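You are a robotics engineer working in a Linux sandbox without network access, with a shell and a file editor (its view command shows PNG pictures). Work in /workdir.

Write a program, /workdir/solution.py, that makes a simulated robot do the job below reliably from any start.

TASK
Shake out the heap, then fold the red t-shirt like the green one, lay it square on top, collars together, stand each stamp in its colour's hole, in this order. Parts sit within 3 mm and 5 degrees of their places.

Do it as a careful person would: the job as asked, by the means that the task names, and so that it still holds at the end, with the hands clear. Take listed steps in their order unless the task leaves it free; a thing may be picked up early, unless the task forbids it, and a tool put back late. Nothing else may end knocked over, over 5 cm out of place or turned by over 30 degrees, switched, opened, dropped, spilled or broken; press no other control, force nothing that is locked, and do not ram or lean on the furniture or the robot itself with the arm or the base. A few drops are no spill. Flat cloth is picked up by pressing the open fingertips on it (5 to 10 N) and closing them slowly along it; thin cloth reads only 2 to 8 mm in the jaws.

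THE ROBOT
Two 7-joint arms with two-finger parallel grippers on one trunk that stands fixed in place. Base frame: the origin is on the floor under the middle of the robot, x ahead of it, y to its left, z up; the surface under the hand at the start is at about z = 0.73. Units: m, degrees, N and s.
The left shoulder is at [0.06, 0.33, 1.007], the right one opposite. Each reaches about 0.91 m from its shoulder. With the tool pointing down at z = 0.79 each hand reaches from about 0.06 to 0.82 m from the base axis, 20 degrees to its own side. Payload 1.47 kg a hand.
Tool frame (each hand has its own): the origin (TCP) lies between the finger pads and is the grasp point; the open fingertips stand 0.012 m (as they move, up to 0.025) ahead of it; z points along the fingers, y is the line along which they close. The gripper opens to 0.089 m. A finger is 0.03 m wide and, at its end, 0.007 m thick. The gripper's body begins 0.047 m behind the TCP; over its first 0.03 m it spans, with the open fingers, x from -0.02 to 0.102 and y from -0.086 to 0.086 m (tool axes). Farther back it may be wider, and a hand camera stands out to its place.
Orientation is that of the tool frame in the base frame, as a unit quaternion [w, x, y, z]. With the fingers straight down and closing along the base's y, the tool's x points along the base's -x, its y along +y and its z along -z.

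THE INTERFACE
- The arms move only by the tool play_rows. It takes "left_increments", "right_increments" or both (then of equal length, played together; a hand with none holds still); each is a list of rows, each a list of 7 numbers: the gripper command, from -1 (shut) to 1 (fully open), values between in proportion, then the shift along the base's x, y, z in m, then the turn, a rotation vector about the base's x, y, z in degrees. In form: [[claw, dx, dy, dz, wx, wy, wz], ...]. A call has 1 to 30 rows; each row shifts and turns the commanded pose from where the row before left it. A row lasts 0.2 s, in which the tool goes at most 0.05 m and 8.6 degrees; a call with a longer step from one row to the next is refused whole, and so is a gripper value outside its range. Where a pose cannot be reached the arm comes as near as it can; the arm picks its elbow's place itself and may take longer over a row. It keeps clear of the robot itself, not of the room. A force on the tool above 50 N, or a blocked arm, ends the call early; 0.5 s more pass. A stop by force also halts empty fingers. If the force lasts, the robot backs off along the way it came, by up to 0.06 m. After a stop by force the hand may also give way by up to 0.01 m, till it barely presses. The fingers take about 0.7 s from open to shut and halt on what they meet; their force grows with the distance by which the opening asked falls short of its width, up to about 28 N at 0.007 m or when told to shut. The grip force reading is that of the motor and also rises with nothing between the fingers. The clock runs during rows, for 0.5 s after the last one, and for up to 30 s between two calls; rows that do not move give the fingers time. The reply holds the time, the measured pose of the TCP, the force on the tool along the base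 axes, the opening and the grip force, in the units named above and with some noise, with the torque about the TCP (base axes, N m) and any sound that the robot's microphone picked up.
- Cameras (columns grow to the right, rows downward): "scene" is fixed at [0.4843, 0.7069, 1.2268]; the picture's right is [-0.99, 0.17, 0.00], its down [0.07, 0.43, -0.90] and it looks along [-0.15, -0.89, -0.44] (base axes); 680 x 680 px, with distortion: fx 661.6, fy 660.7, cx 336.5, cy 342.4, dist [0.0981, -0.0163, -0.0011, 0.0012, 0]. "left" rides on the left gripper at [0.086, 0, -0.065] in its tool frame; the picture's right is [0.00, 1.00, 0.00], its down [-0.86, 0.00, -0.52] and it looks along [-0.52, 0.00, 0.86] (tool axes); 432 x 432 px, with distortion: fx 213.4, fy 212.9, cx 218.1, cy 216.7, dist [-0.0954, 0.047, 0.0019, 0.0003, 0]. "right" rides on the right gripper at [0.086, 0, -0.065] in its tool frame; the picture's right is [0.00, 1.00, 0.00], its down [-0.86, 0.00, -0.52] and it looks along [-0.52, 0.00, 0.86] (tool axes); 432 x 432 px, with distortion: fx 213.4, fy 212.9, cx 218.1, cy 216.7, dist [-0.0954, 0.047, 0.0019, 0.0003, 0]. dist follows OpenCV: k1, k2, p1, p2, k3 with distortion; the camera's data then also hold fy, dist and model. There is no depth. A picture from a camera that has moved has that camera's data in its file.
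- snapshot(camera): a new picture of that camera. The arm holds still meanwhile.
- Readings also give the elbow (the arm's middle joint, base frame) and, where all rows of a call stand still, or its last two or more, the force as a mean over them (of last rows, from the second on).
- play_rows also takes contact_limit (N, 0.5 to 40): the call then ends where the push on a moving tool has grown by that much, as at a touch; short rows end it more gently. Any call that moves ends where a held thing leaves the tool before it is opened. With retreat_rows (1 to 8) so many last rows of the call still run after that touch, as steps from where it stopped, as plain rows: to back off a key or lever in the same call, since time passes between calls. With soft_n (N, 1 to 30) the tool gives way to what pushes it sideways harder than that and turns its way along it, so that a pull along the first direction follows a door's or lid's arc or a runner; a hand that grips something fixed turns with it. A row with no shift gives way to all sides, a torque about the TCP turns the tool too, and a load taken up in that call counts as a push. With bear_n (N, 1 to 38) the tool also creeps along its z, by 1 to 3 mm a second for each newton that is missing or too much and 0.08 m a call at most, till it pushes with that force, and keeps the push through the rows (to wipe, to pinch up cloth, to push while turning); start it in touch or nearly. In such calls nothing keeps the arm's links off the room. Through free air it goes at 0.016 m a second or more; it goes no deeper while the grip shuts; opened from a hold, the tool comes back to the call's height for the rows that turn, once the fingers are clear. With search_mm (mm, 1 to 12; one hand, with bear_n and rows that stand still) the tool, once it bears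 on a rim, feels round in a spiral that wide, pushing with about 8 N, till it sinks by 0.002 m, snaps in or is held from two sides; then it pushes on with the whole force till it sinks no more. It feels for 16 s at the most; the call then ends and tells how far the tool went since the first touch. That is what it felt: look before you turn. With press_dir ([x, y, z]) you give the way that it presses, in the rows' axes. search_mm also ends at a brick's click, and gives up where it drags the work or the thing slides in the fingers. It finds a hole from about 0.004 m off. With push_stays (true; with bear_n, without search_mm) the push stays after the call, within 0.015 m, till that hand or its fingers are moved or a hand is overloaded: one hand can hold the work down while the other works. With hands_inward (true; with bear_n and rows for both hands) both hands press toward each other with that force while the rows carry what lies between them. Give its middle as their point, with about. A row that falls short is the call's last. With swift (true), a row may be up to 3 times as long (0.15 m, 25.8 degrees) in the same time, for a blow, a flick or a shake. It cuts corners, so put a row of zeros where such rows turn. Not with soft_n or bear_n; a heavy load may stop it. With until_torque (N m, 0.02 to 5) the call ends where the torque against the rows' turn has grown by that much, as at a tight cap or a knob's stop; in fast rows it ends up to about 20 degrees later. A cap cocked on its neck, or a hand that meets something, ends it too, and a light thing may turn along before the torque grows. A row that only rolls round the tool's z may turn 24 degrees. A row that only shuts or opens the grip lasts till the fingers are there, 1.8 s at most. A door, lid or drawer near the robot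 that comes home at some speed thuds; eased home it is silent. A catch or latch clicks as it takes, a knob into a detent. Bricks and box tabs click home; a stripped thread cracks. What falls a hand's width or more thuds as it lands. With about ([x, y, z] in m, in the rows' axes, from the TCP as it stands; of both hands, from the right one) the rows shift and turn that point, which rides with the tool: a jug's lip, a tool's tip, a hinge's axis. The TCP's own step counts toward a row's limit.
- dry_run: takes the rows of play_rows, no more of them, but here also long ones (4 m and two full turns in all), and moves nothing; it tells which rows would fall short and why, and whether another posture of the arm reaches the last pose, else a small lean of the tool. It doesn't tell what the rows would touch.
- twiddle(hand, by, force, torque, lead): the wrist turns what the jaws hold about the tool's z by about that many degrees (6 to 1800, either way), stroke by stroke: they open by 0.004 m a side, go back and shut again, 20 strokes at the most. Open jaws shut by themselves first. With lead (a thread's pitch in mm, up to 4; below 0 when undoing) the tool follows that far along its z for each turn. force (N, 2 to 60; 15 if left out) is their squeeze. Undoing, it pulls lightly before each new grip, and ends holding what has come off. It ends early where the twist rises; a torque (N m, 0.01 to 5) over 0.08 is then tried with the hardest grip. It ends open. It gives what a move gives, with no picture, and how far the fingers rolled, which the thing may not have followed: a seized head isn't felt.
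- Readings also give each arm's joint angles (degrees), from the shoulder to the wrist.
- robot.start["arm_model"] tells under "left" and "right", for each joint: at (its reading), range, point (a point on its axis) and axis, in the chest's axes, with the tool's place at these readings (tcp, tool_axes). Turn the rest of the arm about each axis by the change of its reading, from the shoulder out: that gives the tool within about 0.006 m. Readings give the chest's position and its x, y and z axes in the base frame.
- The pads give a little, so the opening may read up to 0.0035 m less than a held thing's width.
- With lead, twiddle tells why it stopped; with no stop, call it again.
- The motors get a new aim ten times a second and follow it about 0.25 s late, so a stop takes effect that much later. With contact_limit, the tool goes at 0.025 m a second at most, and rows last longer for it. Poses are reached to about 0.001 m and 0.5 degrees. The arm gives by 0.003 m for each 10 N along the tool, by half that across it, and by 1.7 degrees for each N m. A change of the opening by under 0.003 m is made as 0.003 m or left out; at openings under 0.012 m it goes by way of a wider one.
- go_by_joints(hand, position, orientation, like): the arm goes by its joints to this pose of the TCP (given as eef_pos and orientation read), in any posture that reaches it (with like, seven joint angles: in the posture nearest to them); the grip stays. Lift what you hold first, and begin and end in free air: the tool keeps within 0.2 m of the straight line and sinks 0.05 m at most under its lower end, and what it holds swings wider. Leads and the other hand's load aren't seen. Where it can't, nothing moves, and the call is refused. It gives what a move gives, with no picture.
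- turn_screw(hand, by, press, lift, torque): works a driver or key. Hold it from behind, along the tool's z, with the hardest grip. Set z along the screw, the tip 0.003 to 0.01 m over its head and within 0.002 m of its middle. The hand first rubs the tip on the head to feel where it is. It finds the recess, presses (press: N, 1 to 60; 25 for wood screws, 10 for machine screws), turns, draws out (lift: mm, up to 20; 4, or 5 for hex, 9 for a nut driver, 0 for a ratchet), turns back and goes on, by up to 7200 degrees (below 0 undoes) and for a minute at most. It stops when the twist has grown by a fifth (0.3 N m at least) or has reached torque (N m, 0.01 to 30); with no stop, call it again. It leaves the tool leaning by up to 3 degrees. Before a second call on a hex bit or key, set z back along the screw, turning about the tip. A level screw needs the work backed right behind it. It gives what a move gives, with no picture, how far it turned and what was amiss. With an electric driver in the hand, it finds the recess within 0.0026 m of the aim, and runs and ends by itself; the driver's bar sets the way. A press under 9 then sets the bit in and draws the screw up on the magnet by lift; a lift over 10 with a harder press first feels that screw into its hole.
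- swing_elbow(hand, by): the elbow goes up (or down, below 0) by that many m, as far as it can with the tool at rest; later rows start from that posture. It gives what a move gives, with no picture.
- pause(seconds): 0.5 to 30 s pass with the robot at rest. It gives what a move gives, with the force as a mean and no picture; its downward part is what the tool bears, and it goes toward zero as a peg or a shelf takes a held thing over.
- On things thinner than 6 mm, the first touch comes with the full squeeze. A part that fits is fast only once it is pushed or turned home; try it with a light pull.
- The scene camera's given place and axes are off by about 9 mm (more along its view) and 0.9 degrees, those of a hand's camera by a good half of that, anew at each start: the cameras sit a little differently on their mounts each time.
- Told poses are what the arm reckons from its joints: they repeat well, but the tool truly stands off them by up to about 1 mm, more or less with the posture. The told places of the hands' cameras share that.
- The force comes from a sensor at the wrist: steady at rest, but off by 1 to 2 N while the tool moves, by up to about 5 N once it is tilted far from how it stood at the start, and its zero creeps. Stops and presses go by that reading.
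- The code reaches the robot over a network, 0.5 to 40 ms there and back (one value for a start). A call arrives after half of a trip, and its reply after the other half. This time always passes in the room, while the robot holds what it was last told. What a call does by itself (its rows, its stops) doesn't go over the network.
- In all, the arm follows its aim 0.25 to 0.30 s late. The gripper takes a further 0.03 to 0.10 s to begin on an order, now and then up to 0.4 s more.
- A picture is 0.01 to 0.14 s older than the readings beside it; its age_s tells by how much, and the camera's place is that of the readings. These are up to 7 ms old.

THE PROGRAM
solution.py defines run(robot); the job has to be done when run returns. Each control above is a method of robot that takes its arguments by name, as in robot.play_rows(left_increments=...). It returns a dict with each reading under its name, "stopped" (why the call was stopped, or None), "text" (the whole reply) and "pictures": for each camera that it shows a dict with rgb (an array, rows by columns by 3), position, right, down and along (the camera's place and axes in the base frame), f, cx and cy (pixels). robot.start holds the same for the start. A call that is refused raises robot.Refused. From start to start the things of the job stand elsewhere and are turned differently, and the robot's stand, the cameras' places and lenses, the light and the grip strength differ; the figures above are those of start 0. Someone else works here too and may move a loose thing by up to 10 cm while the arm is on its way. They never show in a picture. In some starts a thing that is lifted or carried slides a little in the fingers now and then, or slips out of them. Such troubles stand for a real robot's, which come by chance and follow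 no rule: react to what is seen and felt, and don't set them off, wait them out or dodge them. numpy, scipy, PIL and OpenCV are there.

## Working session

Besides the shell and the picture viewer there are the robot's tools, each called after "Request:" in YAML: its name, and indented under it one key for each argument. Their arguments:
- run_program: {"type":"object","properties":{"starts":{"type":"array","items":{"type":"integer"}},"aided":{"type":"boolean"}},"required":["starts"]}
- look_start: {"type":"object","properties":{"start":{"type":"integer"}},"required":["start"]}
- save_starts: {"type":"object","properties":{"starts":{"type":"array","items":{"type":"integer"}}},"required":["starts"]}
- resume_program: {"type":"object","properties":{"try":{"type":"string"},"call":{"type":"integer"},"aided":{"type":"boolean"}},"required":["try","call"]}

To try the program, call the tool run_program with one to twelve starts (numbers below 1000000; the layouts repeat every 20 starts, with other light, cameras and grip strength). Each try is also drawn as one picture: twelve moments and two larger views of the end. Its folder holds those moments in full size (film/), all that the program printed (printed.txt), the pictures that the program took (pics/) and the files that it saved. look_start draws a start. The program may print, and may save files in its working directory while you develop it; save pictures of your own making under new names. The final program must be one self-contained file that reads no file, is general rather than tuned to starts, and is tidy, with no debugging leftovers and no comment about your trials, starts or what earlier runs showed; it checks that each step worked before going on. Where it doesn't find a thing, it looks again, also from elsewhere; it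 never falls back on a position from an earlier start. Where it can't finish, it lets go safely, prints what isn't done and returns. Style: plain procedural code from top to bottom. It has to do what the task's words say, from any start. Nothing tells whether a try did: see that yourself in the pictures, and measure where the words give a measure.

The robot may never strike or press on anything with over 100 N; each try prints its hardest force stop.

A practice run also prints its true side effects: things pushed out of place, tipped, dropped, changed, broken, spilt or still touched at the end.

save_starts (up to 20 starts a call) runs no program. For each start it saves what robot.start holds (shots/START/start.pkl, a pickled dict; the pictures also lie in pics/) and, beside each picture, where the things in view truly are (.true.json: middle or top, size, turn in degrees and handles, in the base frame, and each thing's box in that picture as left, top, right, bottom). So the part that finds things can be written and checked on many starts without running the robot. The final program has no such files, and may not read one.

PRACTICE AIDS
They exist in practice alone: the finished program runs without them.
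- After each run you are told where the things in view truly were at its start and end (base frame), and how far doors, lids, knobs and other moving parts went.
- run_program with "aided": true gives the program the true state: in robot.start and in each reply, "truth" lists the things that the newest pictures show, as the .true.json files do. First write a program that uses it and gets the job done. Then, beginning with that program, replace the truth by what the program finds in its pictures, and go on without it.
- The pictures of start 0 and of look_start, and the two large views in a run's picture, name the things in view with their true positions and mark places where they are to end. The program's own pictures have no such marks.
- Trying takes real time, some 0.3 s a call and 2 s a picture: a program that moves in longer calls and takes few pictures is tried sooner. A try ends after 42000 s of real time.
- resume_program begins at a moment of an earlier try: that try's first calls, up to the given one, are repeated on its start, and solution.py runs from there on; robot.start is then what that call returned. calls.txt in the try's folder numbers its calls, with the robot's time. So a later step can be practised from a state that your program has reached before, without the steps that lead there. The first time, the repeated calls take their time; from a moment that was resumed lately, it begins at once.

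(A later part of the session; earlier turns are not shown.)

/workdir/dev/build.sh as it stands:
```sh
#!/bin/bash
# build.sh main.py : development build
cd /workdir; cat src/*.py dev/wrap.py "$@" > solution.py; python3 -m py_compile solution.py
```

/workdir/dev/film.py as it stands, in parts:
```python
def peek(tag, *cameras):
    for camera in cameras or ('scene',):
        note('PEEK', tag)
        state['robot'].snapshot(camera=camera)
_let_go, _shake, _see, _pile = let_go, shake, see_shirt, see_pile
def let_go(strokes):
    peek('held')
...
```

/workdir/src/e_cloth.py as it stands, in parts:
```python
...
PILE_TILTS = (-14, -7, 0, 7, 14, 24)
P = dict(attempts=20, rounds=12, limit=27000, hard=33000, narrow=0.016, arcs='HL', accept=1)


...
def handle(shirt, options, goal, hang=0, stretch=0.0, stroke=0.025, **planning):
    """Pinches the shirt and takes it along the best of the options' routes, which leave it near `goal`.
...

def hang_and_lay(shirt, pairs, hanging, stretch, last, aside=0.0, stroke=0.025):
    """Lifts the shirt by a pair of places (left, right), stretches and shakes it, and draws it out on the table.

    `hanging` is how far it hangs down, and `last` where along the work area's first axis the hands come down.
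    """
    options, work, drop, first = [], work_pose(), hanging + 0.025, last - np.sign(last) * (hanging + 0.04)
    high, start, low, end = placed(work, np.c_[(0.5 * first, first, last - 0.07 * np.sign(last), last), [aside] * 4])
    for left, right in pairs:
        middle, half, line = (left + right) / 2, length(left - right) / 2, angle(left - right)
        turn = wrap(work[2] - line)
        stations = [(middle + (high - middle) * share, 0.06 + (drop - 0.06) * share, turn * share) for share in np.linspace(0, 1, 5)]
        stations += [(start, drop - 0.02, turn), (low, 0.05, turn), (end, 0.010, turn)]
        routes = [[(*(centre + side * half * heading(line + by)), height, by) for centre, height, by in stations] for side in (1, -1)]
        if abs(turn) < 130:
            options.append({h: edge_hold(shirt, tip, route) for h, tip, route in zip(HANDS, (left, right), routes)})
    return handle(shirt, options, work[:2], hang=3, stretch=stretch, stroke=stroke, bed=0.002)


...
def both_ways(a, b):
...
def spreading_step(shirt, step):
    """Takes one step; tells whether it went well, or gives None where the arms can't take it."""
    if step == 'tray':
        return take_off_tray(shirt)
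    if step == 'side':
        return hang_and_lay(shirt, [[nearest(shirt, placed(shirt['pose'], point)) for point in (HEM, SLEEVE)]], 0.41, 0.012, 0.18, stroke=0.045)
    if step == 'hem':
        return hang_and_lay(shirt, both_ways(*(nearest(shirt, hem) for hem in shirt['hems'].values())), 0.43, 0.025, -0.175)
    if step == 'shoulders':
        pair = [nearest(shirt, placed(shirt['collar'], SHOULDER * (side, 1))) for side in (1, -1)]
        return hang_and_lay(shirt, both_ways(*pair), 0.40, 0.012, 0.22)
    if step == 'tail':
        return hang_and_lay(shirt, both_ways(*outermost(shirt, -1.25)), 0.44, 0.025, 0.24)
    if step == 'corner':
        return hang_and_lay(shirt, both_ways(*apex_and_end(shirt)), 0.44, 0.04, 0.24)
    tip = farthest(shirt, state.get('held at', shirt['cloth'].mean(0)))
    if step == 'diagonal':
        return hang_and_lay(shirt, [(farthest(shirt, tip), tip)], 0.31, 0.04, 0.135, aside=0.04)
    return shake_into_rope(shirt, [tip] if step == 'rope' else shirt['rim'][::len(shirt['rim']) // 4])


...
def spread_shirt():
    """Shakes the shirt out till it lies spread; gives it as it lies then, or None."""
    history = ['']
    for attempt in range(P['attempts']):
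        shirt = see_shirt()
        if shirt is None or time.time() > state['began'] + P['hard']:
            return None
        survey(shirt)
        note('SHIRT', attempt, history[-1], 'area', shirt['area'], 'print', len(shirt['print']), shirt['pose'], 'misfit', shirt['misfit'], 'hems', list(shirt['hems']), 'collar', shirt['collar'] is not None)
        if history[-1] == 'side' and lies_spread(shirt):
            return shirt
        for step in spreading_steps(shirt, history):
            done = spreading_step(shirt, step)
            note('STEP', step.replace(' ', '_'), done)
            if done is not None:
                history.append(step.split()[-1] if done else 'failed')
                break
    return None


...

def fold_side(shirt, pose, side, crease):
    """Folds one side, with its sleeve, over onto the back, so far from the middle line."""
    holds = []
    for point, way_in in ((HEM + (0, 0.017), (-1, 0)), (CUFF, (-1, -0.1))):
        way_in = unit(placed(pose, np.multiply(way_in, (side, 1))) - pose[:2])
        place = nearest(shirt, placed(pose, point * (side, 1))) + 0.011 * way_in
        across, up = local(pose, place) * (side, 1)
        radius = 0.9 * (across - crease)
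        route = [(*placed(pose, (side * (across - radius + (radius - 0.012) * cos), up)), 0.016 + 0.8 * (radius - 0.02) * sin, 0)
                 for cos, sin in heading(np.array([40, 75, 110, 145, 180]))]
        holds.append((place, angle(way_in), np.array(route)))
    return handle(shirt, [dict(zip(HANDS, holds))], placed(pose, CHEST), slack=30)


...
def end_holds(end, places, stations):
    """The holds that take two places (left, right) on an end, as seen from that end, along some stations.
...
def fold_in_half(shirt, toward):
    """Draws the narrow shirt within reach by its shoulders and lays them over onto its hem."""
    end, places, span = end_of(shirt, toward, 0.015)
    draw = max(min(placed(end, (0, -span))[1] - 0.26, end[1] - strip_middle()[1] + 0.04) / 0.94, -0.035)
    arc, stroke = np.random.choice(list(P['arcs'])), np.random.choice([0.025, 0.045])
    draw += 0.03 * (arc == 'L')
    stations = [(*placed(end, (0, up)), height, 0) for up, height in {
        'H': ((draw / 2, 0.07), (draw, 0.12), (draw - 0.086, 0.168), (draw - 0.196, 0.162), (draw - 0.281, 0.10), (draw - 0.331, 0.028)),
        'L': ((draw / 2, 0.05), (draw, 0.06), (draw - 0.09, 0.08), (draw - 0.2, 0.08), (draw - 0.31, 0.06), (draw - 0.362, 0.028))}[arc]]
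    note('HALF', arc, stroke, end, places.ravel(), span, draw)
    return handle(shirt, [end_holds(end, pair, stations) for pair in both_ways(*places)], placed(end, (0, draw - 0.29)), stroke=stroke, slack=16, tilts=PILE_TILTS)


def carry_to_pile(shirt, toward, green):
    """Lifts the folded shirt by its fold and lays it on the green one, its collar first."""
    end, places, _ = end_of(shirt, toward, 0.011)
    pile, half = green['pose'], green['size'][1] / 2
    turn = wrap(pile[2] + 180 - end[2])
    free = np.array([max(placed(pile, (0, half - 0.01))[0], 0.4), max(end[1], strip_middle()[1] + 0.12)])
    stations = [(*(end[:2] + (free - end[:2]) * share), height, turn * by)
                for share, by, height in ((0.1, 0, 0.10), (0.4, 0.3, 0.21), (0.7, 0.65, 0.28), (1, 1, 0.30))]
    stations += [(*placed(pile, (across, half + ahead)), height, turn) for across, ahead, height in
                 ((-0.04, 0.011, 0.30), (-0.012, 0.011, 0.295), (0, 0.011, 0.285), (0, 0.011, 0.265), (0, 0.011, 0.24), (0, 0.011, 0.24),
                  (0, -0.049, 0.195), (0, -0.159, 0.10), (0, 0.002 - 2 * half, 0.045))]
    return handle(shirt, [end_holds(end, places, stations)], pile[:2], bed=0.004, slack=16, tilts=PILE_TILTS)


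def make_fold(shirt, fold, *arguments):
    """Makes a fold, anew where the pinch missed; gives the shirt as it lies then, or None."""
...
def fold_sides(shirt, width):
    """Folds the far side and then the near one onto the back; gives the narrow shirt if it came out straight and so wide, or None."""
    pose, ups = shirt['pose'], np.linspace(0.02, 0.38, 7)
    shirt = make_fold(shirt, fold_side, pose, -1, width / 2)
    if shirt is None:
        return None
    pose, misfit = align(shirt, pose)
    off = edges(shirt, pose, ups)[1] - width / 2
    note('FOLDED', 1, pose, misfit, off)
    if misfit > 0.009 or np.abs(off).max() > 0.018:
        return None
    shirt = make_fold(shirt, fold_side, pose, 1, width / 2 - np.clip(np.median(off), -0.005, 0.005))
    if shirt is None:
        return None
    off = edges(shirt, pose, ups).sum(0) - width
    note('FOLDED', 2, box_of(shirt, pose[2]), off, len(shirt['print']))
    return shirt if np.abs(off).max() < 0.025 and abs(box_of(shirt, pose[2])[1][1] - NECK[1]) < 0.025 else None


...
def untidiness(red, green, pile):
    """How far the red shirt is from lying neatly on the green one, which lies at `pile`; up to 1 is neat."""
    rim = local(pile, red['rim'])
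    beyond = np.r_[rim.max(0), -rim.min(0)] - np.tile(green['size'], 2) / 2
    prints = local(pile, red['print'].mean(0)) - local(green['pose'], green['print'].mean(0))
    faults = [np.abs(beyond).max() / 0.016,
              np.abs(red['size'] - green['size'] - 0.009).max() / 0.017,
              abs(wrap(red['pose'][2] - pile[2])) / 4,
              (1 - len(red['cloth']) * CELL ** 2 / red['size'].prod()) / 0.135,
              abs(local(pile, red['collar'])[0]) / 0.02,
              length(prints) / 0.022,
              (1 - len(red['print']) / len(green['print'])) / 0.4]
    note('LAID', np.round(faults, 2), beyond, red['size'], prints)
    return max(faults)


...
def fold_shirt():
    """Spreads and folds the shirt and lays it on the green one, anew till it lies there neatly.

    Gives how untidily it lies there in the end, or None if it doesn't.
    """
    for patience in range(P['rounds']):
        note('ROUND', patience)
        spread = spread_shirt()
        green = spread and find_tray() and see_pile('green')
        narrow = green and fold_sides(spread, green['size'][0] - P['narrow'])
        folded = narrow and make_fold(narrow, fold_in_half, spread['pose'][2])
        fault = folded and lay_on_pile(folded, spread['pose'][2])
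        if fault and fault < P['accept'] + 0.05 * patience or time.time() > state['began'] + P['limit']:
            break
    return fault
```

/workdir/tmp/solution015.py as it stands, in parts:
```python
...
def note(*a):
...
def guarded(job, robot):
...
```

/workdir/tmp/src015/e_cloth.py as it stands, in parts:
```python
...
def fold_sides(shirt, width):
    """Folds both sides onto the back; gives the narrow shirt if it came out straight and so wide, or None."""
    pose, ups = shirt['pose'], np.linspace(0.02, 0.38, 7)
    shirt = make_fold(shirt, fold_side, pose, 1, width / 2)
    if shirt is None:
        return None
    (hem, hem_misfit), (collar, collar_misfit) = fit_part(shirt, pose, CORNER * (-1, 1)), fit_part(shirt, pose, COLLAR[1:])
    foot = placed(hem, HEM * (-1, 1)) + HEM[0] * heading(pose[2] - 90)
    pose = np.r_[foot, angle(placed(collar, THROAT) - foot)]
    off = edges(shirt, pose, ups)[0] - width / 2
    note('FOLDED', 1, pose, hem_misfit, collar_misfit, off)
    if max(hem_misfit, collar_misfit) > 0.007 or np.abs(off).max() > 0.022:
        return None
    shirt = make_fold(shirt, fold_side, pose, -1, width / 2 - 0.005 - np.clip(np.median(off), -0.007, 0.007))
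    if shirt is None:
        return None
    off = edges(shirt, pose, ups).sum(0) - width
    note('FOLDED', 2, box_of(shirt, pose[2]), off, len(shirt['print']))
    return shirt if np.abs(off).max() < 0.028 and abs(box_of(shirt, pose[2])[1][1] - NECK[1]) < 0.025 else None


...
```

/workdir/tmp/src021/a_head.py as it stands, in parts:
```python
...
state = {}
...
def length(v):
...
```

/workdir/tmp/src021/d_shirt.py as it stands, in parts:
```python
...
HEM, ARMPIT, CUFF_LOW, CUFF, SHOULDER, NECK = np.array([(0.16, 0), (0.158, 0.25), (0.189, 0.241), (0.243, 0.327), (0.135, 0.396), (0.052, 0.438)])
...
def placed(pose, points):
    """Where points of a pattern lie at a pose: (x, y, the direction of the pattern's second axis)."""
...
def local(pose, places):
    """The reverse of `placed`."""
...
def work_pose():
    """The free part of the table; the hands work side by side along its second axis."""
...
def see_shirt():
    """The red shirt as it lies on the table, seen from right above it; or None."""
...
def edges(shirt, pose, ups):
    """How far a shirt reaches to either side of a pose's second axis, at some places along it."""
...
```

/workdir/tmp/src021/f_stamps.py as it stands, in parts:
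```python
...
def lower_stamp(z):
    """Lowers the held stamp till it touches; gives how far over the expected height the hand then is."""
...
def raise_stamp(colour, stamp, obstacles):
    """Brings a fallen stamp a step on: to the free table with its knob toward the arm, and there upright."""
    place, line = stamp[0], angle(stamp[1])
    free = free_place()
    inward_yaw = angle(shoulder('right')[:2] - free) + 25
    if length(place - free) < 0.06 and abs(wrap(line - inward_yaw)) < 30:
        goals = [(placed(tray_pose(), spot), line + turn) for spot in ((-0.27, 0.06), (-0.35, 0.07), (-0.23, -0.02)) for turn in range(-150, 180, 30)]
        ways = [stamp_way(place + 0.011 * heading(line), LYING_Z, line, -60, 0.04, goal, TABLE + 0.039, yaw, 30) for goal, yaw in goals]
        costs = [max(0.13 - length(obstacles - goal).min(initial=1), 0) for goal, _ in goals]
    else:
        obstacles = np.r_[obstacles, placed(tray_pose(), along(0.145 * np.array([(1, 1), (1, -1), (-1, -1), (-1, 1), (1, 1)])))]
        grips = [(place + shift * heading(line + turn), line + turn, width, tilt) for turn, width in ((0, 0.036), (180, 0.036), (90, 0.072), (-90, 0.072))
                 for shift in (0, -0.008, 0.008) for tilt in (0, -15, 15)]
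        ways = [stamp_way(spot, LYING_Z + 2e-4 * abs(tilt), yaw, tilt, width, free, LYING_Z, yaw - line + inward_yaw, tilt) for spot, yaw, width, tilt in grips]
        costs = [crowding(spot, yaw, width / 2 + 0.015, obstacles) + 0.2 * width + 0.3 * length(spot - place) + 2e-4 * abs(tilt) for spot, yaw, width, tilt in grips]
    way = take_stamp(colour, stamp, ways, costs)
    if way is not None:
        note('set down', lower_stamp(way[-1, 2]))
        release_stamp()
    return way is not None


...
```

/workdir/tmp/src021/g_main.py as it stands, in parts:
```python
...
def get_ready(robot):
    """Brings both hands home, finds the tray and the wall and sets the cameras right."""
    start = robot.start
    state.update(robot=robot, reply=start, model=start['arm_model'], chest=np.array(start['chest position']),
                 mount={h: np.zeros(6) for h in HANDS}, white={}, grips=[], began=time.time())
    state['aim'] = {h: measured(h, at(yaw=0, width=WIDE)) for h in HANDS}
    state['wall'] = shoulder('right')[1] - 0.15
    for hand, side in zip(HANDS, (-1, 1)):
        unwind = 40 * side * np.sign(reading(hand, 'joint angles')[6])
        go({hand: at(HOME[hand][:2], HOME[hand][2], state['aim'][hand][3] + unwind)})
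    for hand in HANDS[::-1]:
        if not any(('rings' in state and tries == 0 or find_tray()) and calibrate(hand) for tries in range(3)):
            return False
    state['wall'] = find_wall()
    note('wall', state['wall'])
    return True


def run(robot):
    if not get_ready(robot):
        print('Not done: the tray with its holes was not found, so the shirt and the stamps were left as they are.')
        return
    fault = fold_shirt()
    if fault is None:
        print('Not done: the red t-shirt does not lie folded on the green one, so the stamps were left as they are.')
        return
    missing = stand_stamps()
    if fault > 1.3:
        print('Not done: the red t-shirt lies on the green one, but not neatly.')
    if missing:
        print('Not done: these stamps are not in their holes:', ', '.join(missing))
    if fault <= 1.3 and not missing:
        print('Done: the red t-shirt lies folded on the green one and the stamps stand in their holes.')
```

```bash
cd /workdir; python3 - <<'E'
import re
p='src/e_cloth.py'; s=open(p).read()
def rep(a,b,n=1):
    global s
    assert s.count(a)==n,(a,s.count(a))
    s=s.replace(a,b)
rep("""P = dict(attempts=20, rounds=12, limit=27000, hard=33000, narrow=0.016, arcs='HL', accept=1)
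""","""NEAT, PASSABLE = 1.0, 1.35
TIME_FOR_SHIRT = 26000
""")
rep('''def hang_and_lay(shirt, pairs, hanging, stretch, last, aside=0.0, stroke=0.025):
    """Lifts the shirt by a pair of places (left, right), stretches and shakes it, and draws it out on the table.

    `hanging` is how far it hangs down, and `last` where along the work area's first axis the hands come down.
    """
    options, work, drop, first = [], work_pose(), hanging + 0.025, last - np.sign(last) * (hanging + 0.04)
''','''def hang_and_lay(shirt, pairs, hanging, stretch, first, last, aside=0.0, stroke=0.025):
    """Lifts the shirt by a pair of places (left, right), stretches and shakes it, and draws it out on the table.

    `hanging` is how far it hangs down; it is drawn out from `first` to `last` along the work area's first axis.
    """
    options, work, drop = [], work_pose(), hanging + 0.025
''')
rep("0.41, 0.012, 0.18, stroke=0.045)","0.41, 0.012, -0.27, 0.15, stroke=0.045)")
rep("0.43, 0.025, -0.175)","0.43, 0.025, 0.295, -0.175)")
rep("0.40, 0.012, 0.22)","0.40, 0.012, -0.22, 0.22)")
rep("0.44, 0.025, 0.24)","0.44, 0.025, -0.24, 0.24)")
rep("0.44, 0.04, 0.24)","0.44, 0.04, -0.24, 0.24)")
rep("0.31, 0.04, 0.135, aside=0.04)","0.31, 0.04, -0.215, 0.135, aside=0.04)")
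rep("""    for attempt in range(P['attempts']):
        shirt = see_shirt()
        if shirt is None or time.time() > state['began'] + P['hard']:
            return None
""","""    for _ in range(20):
        shirt = see_shirt()
        if shirt is None:
            return None
""")
rep("note('SHIRT', attempt, history[-1]","note('SHIRT', len(history) - 1, history[-1]")
rep('''def fold_side(shirt, pose, side, crease):
    """Folds one side, with its sleeve, over onto the back, so far from the middle line."""
    holds = []
    for point, way_in in ((HEM + (0, 0.017), (-1, 0)), (CUFF, (-1, -0.1))):
''','''def fold_side(shirt, pose, side, creases):
    """Folds one side, with its sleeve, over onto the back: so far from the middle line at the hem and at the cuff."""
    holds = []
    for point, way_in, crease in zip((HEM + (0, 0.017), CUFF), ((-1, 0), (-1, -0.1)), creases):
''')
a=s.index("    arc, stroke = np.random.choice"); b=s.index("def carry_to_pile")
s=s[:a]+'''    stations = [(*placed(end, (across, up)), height, 0) for across, up, height in
                ((0, draw / 2, 0.08), (0, draw, 0.12), (-0.003, draw - 0.10, 0.105), (-0.006, draw - 0.19, 0.085),
                 (-0.009, draw - 0.29, 0.065), (-0.011, draw - 0.356, 0.028))]
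    note('HALF', 'M', 0.025, end, places.ravel(), span, draw)
    return handle(shirt, [end_holds(end, pair, stations) for pair in both_ways(*places)], placed(end, (0, draw - 0.29)), slack=16, tilts=PILE_TILTS)


'''+s[b:]
rep("""((-0.04, 0.011, 0.30), (-0.012, 0.011, 0.295), (0, 0.011, 0.285), (0, 0.011, 0.265), (0, 0.011, 0.24), (0, 0.011, 0.24),
                  (0, -0.049, 0.195), (0, -0.159, 0.10), (0, 0.002 - 2 * half, 0.045))]""",
"""((-0.035, 0.011, 0.30), (-0.006, 0.011, 0.295), (0.006, 0.011, 0.285), (0.006, 0.011, 0.265), (0.006, 0.011, 0.24),
                  (0.006, 0.011, 0.24), (0.005, -0.049, 0.195), (0.003, -0.159, 0.10), (0.002, 0.002 - 2 * half, 0.045))]""")
rep("""    pose, ups = shirt['pose'], np.linspace(0.02, 0.38, 7)
    shirt = make_fold(shirt, fold_side, pose, -1, width / 2)
""","""    pose, ups = shirt['pose'], np.linspace(0.02, 0.38, 7)
    far, near = width / 2 - np.array([(0.003, 0.017), (0.003, 0.010)])
    shirt = make_fold(shirt, fold_side, pose, -1, far)
""")
rep("off = edges(shirt, pose, ups)[1] - width / 2\n","off = edges(shirt, pose, ups)[1] - np.linspace(*far, len(ups))\n")
rep("np.abs(off).max() > 0.018","np.abs(off).max() > 0.02")
rep("make_fold(shirt, fold_side, pose, 1, width / 2 - np.clip(np.median(off), -0.005, 0.005))","make_fold(shirt, fold_side, pose, 1, near)")
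rep("off = edges(shirt, pose, ups).sum(0) - width\n","off = edges(shirt, pose, ups).sum(0) - np.linspace(*(far + near), len(ups))\n")
rep("""              abs(local(pile, red['collar'])[0]) / 0.02,
              length(prints) / 0.022,
""","""              np.abs((local(pile, red['collar']) - (0, green['size'][1] / 2)) / (0.02, 0.028)).max(),
              length(prints) / 0.022,
              (beyond[1] - prints[1]) / 0.017,
""")
rep("""    for patience in range(P['rounds']):""","""    deadline = time.time() + TIME_FOR_SHIRT
    for patience in range(14):""")
rep("fold_sides(spread, green['size'][0] - P['narrow'])","fold_sides(spread, green['size'][0])")
rep("if fault and fault < P['accept'] + 0.05 * patience or time.time() > state['began'] + P['limit']:","if fault and fault < min(NEAT + 0.05 * patience, PASSABLE) or time.time() > deadline:")
open(p,'w').write(s)
p='src/f_stamps.py'; s=open(p).read()
rep("        note('set down', lower_stamp(way[-1, 2]))\n","        lower_stamp(way[-1, 2])\n")
open(p,'w').write(s)
p='src/g_main.py'; s=open(p).read()
rep("white={}, grips=[], began=time.time())","white={}, grips=[])")
rep("fault > 1.3","fault > PASSABLE"); rep("fault <= 1.3","fault <= PASSABLE")
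open(p,'w').write(s)
E
cat dev/cfake.py; grep -n "P\.\|P\[" dev/*.py | head -20
```

```text
"""Kinematic robot + a crude one-layer cloth + flat-shaded pictures: for code paths only."""
import sys; sys.path.insert(0, '/workdir/dev')
import off
from kfake import *
from scipy.spatial import Delaunay
WHITE = np.array([200., 195, 185])
def paint(t, v=0.55): return tuple(float(x) for x in np.array(dict(zip(COLOURS, TINTS), wood=WOOD, white=np.ones(3) / 3)[t]) * 3 * WHITE * v)
class CFake(KFake):
    def __init__(s, k, seed=0, flat=None):
        super().__init__(k)
        s.dy = -0.2 * (k == 13); rng = np.random.default_rng(seed)
        rim = along(np.r_[OUTLINE, OUTLINE[:1]], 0.02); poly = OUTLINE.astype(np.float32)
        G = grid((-0.24, 0.0), (0.25, 0.44), 0.02).reshape(-1, 2)
        G = G[[cv2.pointPolygonTest(poly, tuple(map(float, p)), True) > 0.011 for p in G]]
        s.uv = np.r_[rim, G]; T = Delaunay(s.uv + rng.normal(0, 1e-5, s.uv.shape)).simplices
        s.T = T[[cv2.pointPolygonTest(poly, tuple(map(float, p)), True) > 0.0005 for p in s.uv[T].mean(1)]]
        E = np.unique(np.sort(np.r_[s.T[:, :2], s.T[:, 1:], s.T[:, ::2]], 1), axis=0)
        n = len(s.uv); s.E = E; s.L = length(s.uv[E[:, 0]] - s.uv[E[:, 1]])
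        D = np.zeros((len(E), n)); D[np.arange(len(E)), E[:, 0]] = 1; D[np.arange(len(E)), E[:, 1]] = -1
        import scipy.sparse as sp
        s.k = 150.; s.Dt = sp.csr_matrix(D.T); s.A = np.eye(n) + s.k * D.T @ D
        s.pins = {}; s.factor()
        if flat is not None:
            s.x = np.c_[placed(flat, s.uv), np.full(n, TABLE)]
        else:
            p = s.uv - (0, 0.2)
            for _ in range(3):
                d = heading(rng.uniform(0, 360)); c = np.median(p @ d); p = p - 2 * np.maximum(p @ d - c - 0.02, 0)[:, None] * d
            s.x = np.c_[p - p.mean(0) + (0.42, 0.155 + s.dy), np.full(n, TABLE)]
        s.v = np.zeros((n, 3)); s.awake = 0; s.cost = 0; s.film = []; s.prev = {}
    def factor(s):
        s.idx = np.concatenate([p[0] for p in s.pins.values()] + [np.zeros(0, int)]).astype(int)
        A = s.A.copy(); A[s.idx, s.idx] += 3000; s.inv = np.linalg.inv(A).astype(np.float32)
    def force(s, h): return 0
    def width(s, h): return s.w[h] if s.w[h] > 0.005 else 0.004 * (h in s.pins)
    def row(s, kw):
        for h in HANDS:
            if s.w[h] < 0.005 and s.prev.get(h, (0, 0, 1))[2] >= 0.005:
                q = s.R[h].inv().apply(s.x - s.p[h])
                idx = np.where((np.abs(q[:, 0]) < 0.017) & (np.abs(q[:, 1]) < 0.019) & (q[:, 2] < 0.04) & (q[:, 2] > 0))[0]
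                if len(idx): s.pins[h] = idx, q[idx] * (1, 0.9, 1); s.factor()
            if s.w[h] > 0.005 and h in s.pins: del s.pins[h]; s.factor()
        now = {h: s.R[h].apply(q) + s.p[h] for h, (i, q) in s.pins.items()}
        s.awake = 6 if s.pins else s.awake - 1
        if s.awake > 0:
            s.cost += 0.2; goal = np.concatenate(list(now.values()) + [np.zeros((0, 3))]); was = s.x[s.idx].copy(); N = 12; dt = 0.2 / N
            for i in range(N):
                y = s.x + dt * s.v * 0.95 + (0, 0, -9.8 * dt * dt); x = y.copy(); tgt = was + (goal - was) * (i + 1) / N; f = np.zeros_like(x)
                for it in range(8):
                    d = x[s.E[:, 0]] - x[s.E[:, 1]]; l = length(d) + 1e-9
                    b = y + f + s.k * (s.Dt @ (d * (s.L / l)[:, None])); b[s.idx] += 3000 * tgt
                    x = s.x + s.inv @ (b - s.A @ s.x - np.bincount(s.idx, minlength=len(x))[:, None] * 3000 * s.x).astype(np.float32)
                    f[:, 2] = np.maximum(f[:, 2] + (TABLE - x[:, 2]) * 1.0, 0)
                    t = f[:, :2] - (x - s.x)[:, :2]; f[:, :2] = t * np.minimum(1, 0.6 * f[:, 2] / (length(t) + 1e-12))[:, None]
                x[:, 2] = np.maximum(x[:, 2], TABLE)
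                s.v = (x - s.x) / dt; s.x = x
        else: s.v *= 0
        s.prev = {h: (0, 0, s.w[h]) for h in HANDS}
        if kw.get('contact_limit') and len(s.pins) == 2:
            m = [s.uv[s.pins[h][0]].mean(0) for h in HANDS]
            if length(now['left'].mean(0) - now['right'].mean(0)) > length(m[0] - m[1]): return 'touch'
    def snapshot(s, camera):
        p = s.camera(camera); p['place'] = p['position']; p['axes'] = np.array([p['right'], p['down'], p['along']])
        im = np.zeros((432, 432, 3), np.uint8); im[:] = paint('wood')
        def fill(xy, z, col):
            px = project(p, xy, z)
            if px.min() > -2000: cv2.fillPoly(im, [np.round(px * 16).astype(np.int32)], col, cv2.LINE_AA, 4)
        box = lambda c, a, b: along(np.array(c) + np.array([(-a, -b), (a, -b), (a, b), (-a, b), (-a, -b)]), 0.02)
        disc = lambda c, r: np.array(c) + r * heading(np.arange(0, 360, 10))
        fill(box((0.367, -0.128 + s.dy), 0.145, 0.025), STRIP_Z, paint('white', 1))
        for i, c in enumerate(COLOURS): fill(disc((0.482 - 0.0462 * i, -0.128 + s.dy), 0.02), STRIP_Z, paint(c))
        fill(box((0.367, -0.268 + s.dy), 0.108, 0.088), STRIP_Z - 0.004, paint('green')); fill(disc((0.325, -0.268 + s.dy), 0.04), STRIP_Z, paint('white', 1))
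        X = s.x[s.T]; U = s.uv[s.T]
        cr = lambda a: (a[:, 1, 0] - a[:, 0, 0]) * (a[:, 2, 1] - a[:, 0, 1]) - (a[:, 1, 1] - a[:, 0, 1]) * (a[:, 2, 0] - a[:, 0, 0])
        front = cr(X) * cr(U) < 0; flake = front & (length(U.mean(1) - (0, 0.26)) < 0.045)
        for i in np.argsort(flake): fill(X[i, :, :2], X[i, :, 2] + 0.004, paint('white', 1) if flake[i] else paint('red', 0.5 if front[i] else 0.35))
        for side in (1, -1):
            c = np.array([(a, side * (s.w[camera] / 2 + b), c) for a in (-0.015, 0.015) for b in (0, 0.012) for c in (-0.03, 0.018)])
            c = s.R[camera].apply(c) + s.p[camera]; px = project(p, c[:, :2], c[:, 2]); px = px[px.min(1) > -2000]
            if len(px) > 2: cv2.fillConvexPoly(im, cv2.convexHull(px.astype(np.int32)), (25, 25, 25))
        p['rgb'] = im
        if s.p[camera][2] > 1.0: s.film.append(im[..., ::-1].copy())
        return dict(pictures={camera: p})
def start(k, seed=0, flat=None):
    r = CFake(k, seed, flat); st = r.start
    state.clear(); state.update(model=st['arm_model'], chest=np.array(st['chest position']))
    state.update(robot=r, reply=r.reply(), model=st['arm_model'], chest=np.array(st['chest position']), mount={h: np.zeros(6) for h in HANDS},
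                 white={h: WHITE for h in HANDS}, wall=-0.484 + r.dy, began=time.time(), grips=[],
                 rings={c: np.array((0.482 - 0.0462 * i, -0.128 + r.dy)) for i, c in enumerate(COLOURS)})
    state['aim'] = {h: measured(h, at(yaw=0, width=WIDE)) for h in HANDS}
    for h in HANDS:
        swing(h, *home(h))
    return r
def verbose(*a):
    print(*[round(v, 4) if isinstance(v, float) else v for v in a], flush=True)
if __name__ == '__main__':
    k, seed = int(sys.argv[1]), int(sys.argv[2])
    show = ('SHIRT', 'STEP', 'FOLDED', 'PILE', 'LAID', 'stretched', 'option', 'ROUND', 'SIDES')
    off.note = lambda *a: verbose(*(a[:3] if a[0] == 'option' else a)) if a[0] in show else None
    flat = [float(v) for v in sys.argv[3:]] or None
    P.update(eval(os.environ.get('P', '{}')))
    r = start(k, seed, flat); t = time.time()
    da = off.spreading_step
    def cheat(shirt, step):
        ok = da(shirt, step)
        if ok and step in ('side', 'hem', 'shoulders'):
            x = r.x[:, :2] - r.x[:, :2].mean(0); fits = []
            for m in (1, -1):
                u = (r.uv - r.uv.mean(0)) * (m, 1)
                th = np.degrees(np.arctan2((u[:, 0] * x[:, 1] - u[:, 1] * x[:, 0]).sum(), (u * x).sum())) + 90
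                fits.append(placed((*r.x[:, :2].mean(0), th), u))
            r.x[:, :2] = min(fits, key=lambda f: length(f - r.x[:, :2]).mean())
        return ok
    off.spreading_step = cheat
    try: fold_shirt()
    finally:
        print('cloth s', round(r.cost), 'robot s', round(r.r['t']), 'real', round(time.time() - t), 'worst', np.min(r.worst, 0)[:3], np.max(r.worst, 0)[3])
        sheet([r.film[i:i + 7] for i in range(0, len(r.film), 7)], '/workdir/tmp/f%d.png' % seed, 260)
dev/cfake.py:101:    P.update(eval(os.environ.get('P', '{}')))
dev/kin.py:13:        P.append(R @ p + t); A.append(R @ a)
dev/m_full.py:3:    P.update(limit=4800, hard=6000)
dev/m_piles.py:5:    P.update(limit=4600, hard=5600, accept=0)
```

```bash
cd /workdir; sed -i "s/    P.update(eval(os.environ.get('P', '{}')))/    off.TIME_FOR_SHIRT = 0/" dev/cfake.py
cat > dev/m_piles.py <<'E'
def stand_stamps():
    return []
NEAT = PASSABLE = 0
TIME_FOR_SHIRT = 4300
_run, _steps = run, spreading_steps
def spreading_steps(shirt, history):
    if time.time() > state['t0'] + 5400:
        raise TimeoutError('dev cap')
    return _steps(shirt, history)
def run(robot):
    state['t0'] = time.time()
    guarded(_run, robot)
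E
cat > dev/m_full.py <<'E'
_run = run
def run(robot):
    guarded(_run, robot)
E
cat dev/off.py | head -20; timeout 550 python3 dev/cfake.py 0 1 0.4 0.3 340 2>&1 | cut -c1-200 | tail -40
```

```text
"""Offline access to the program's functions and to saved pictures."""
import sys, glob, json, pickle, os
sys.path.insert(0, '/workdir/dev')
import numpy as np, cv2
np.set_printoptions(precision=4, suppress=True, linewidth=220)
def note(*a, **k): pass
for _f in sorted(glob.glob('/workdir/src/*.py')):
    exec(compile(open(_f).read(), _f, 'exec'))
from sheet import sheet
def load(path, mount=np.zeros(6)):
    path = path[:-4] if path.endswith('.png') else path
    p = json.load(open(path + '.json'))
    p = {k: (np.array(v) if isinstance(v, list) else v) for k, v in p.items()}
    p['rgb'] = cv2.imread(path + '.png')[:, :, ::-1].copy()
    p['told'] = p['position'], np.array([p['right'], p['down'], p['along']])
    return corrected(p, mount)
def bgr(rgb, gain=None):
    gain = gain or 130 / max(np.percentile(rgb.max(-1), 70), 1)
    return np.clip(rgb[..., ::-1] * gain, 0, 255).astype(np.uint8).copy()
def calls(d):
ROUND 0
SHIRT 0  area 0.1498 print 0 [  0.3972   0.2985 -19.3886] misfit 0.0016477032 hems [1, -1] collar True
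option 0.0251 0.1124
stretched 0.3541
STEP side True
SHIRT 1 side area 0.1505 print 1605 [   0.5959    0.4145 -118.6864] misfit 0.002134759 hems [1, -1] collar True
SIDES 0.2453 -0.2444 [0.1634 0.1613 0.1615 0.1611]
option 0.0345 0.1218
stretched 0.3504
STEP side True
SHIRT 2 side area 0.15 print 0 [   0.5971    0.4111 -118.0235] misfit 0.0023246428 hems [1, -1] collar True
SIDES 0.2444 -0.2424 [0.1623 0.1611 0.1609 0.1597]
option 0.0271 0.1138
STEP fold True
FOLDED 1 [   0.5962    0.4105 -117.8968] 0.0014008853 [-0.0037 -0.0017 -0.0007  0.002   0.004   0.0069  0.0097]
option 0.04 0.1257
STEP fold True
FOLDED 2 (array([   0.494 ,    0.2199, -118.7731]), array([0.1674, 0.4376])) [-0.0079 -0.0061 -0.0036 -0.0009  0.0052  0.0086  0.0113] 0
option 0.0234 0.0795
option -0.0515 -1.0089
STEP half True
FOLDED 3 (array([  0.4868,   0.185 , 270.6335]), array([0.1754, 0.2294])) 1583
PILE [ 0.3665 -0.268  -0.063 ] [0.1802 0.2202]
option 0.0097 0.0432
STEP pile True
LAID [0.99 1.21 0.74 1.43 1.7  1.2  0.7  0.13] [-0.0041 -0.0141  0.0159 -0.004 ] [0.1935 0.2086] [ 0.0046 -0.026 ]
cloth s 43 robot s 285 real 18 worst [0.0145 0.0025 0.0406] 0.0032254813316403607
```

```bash
cd /workdir; bash dev/build.sh dev/film.py dev/film2.py dev/m_piles.py; rm -rf tmp/src022; cp -r src tmp/src022; df -h /workdir | tail -1
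```

```text
/dev/vda        252G  6.8G   75G   9% /
```

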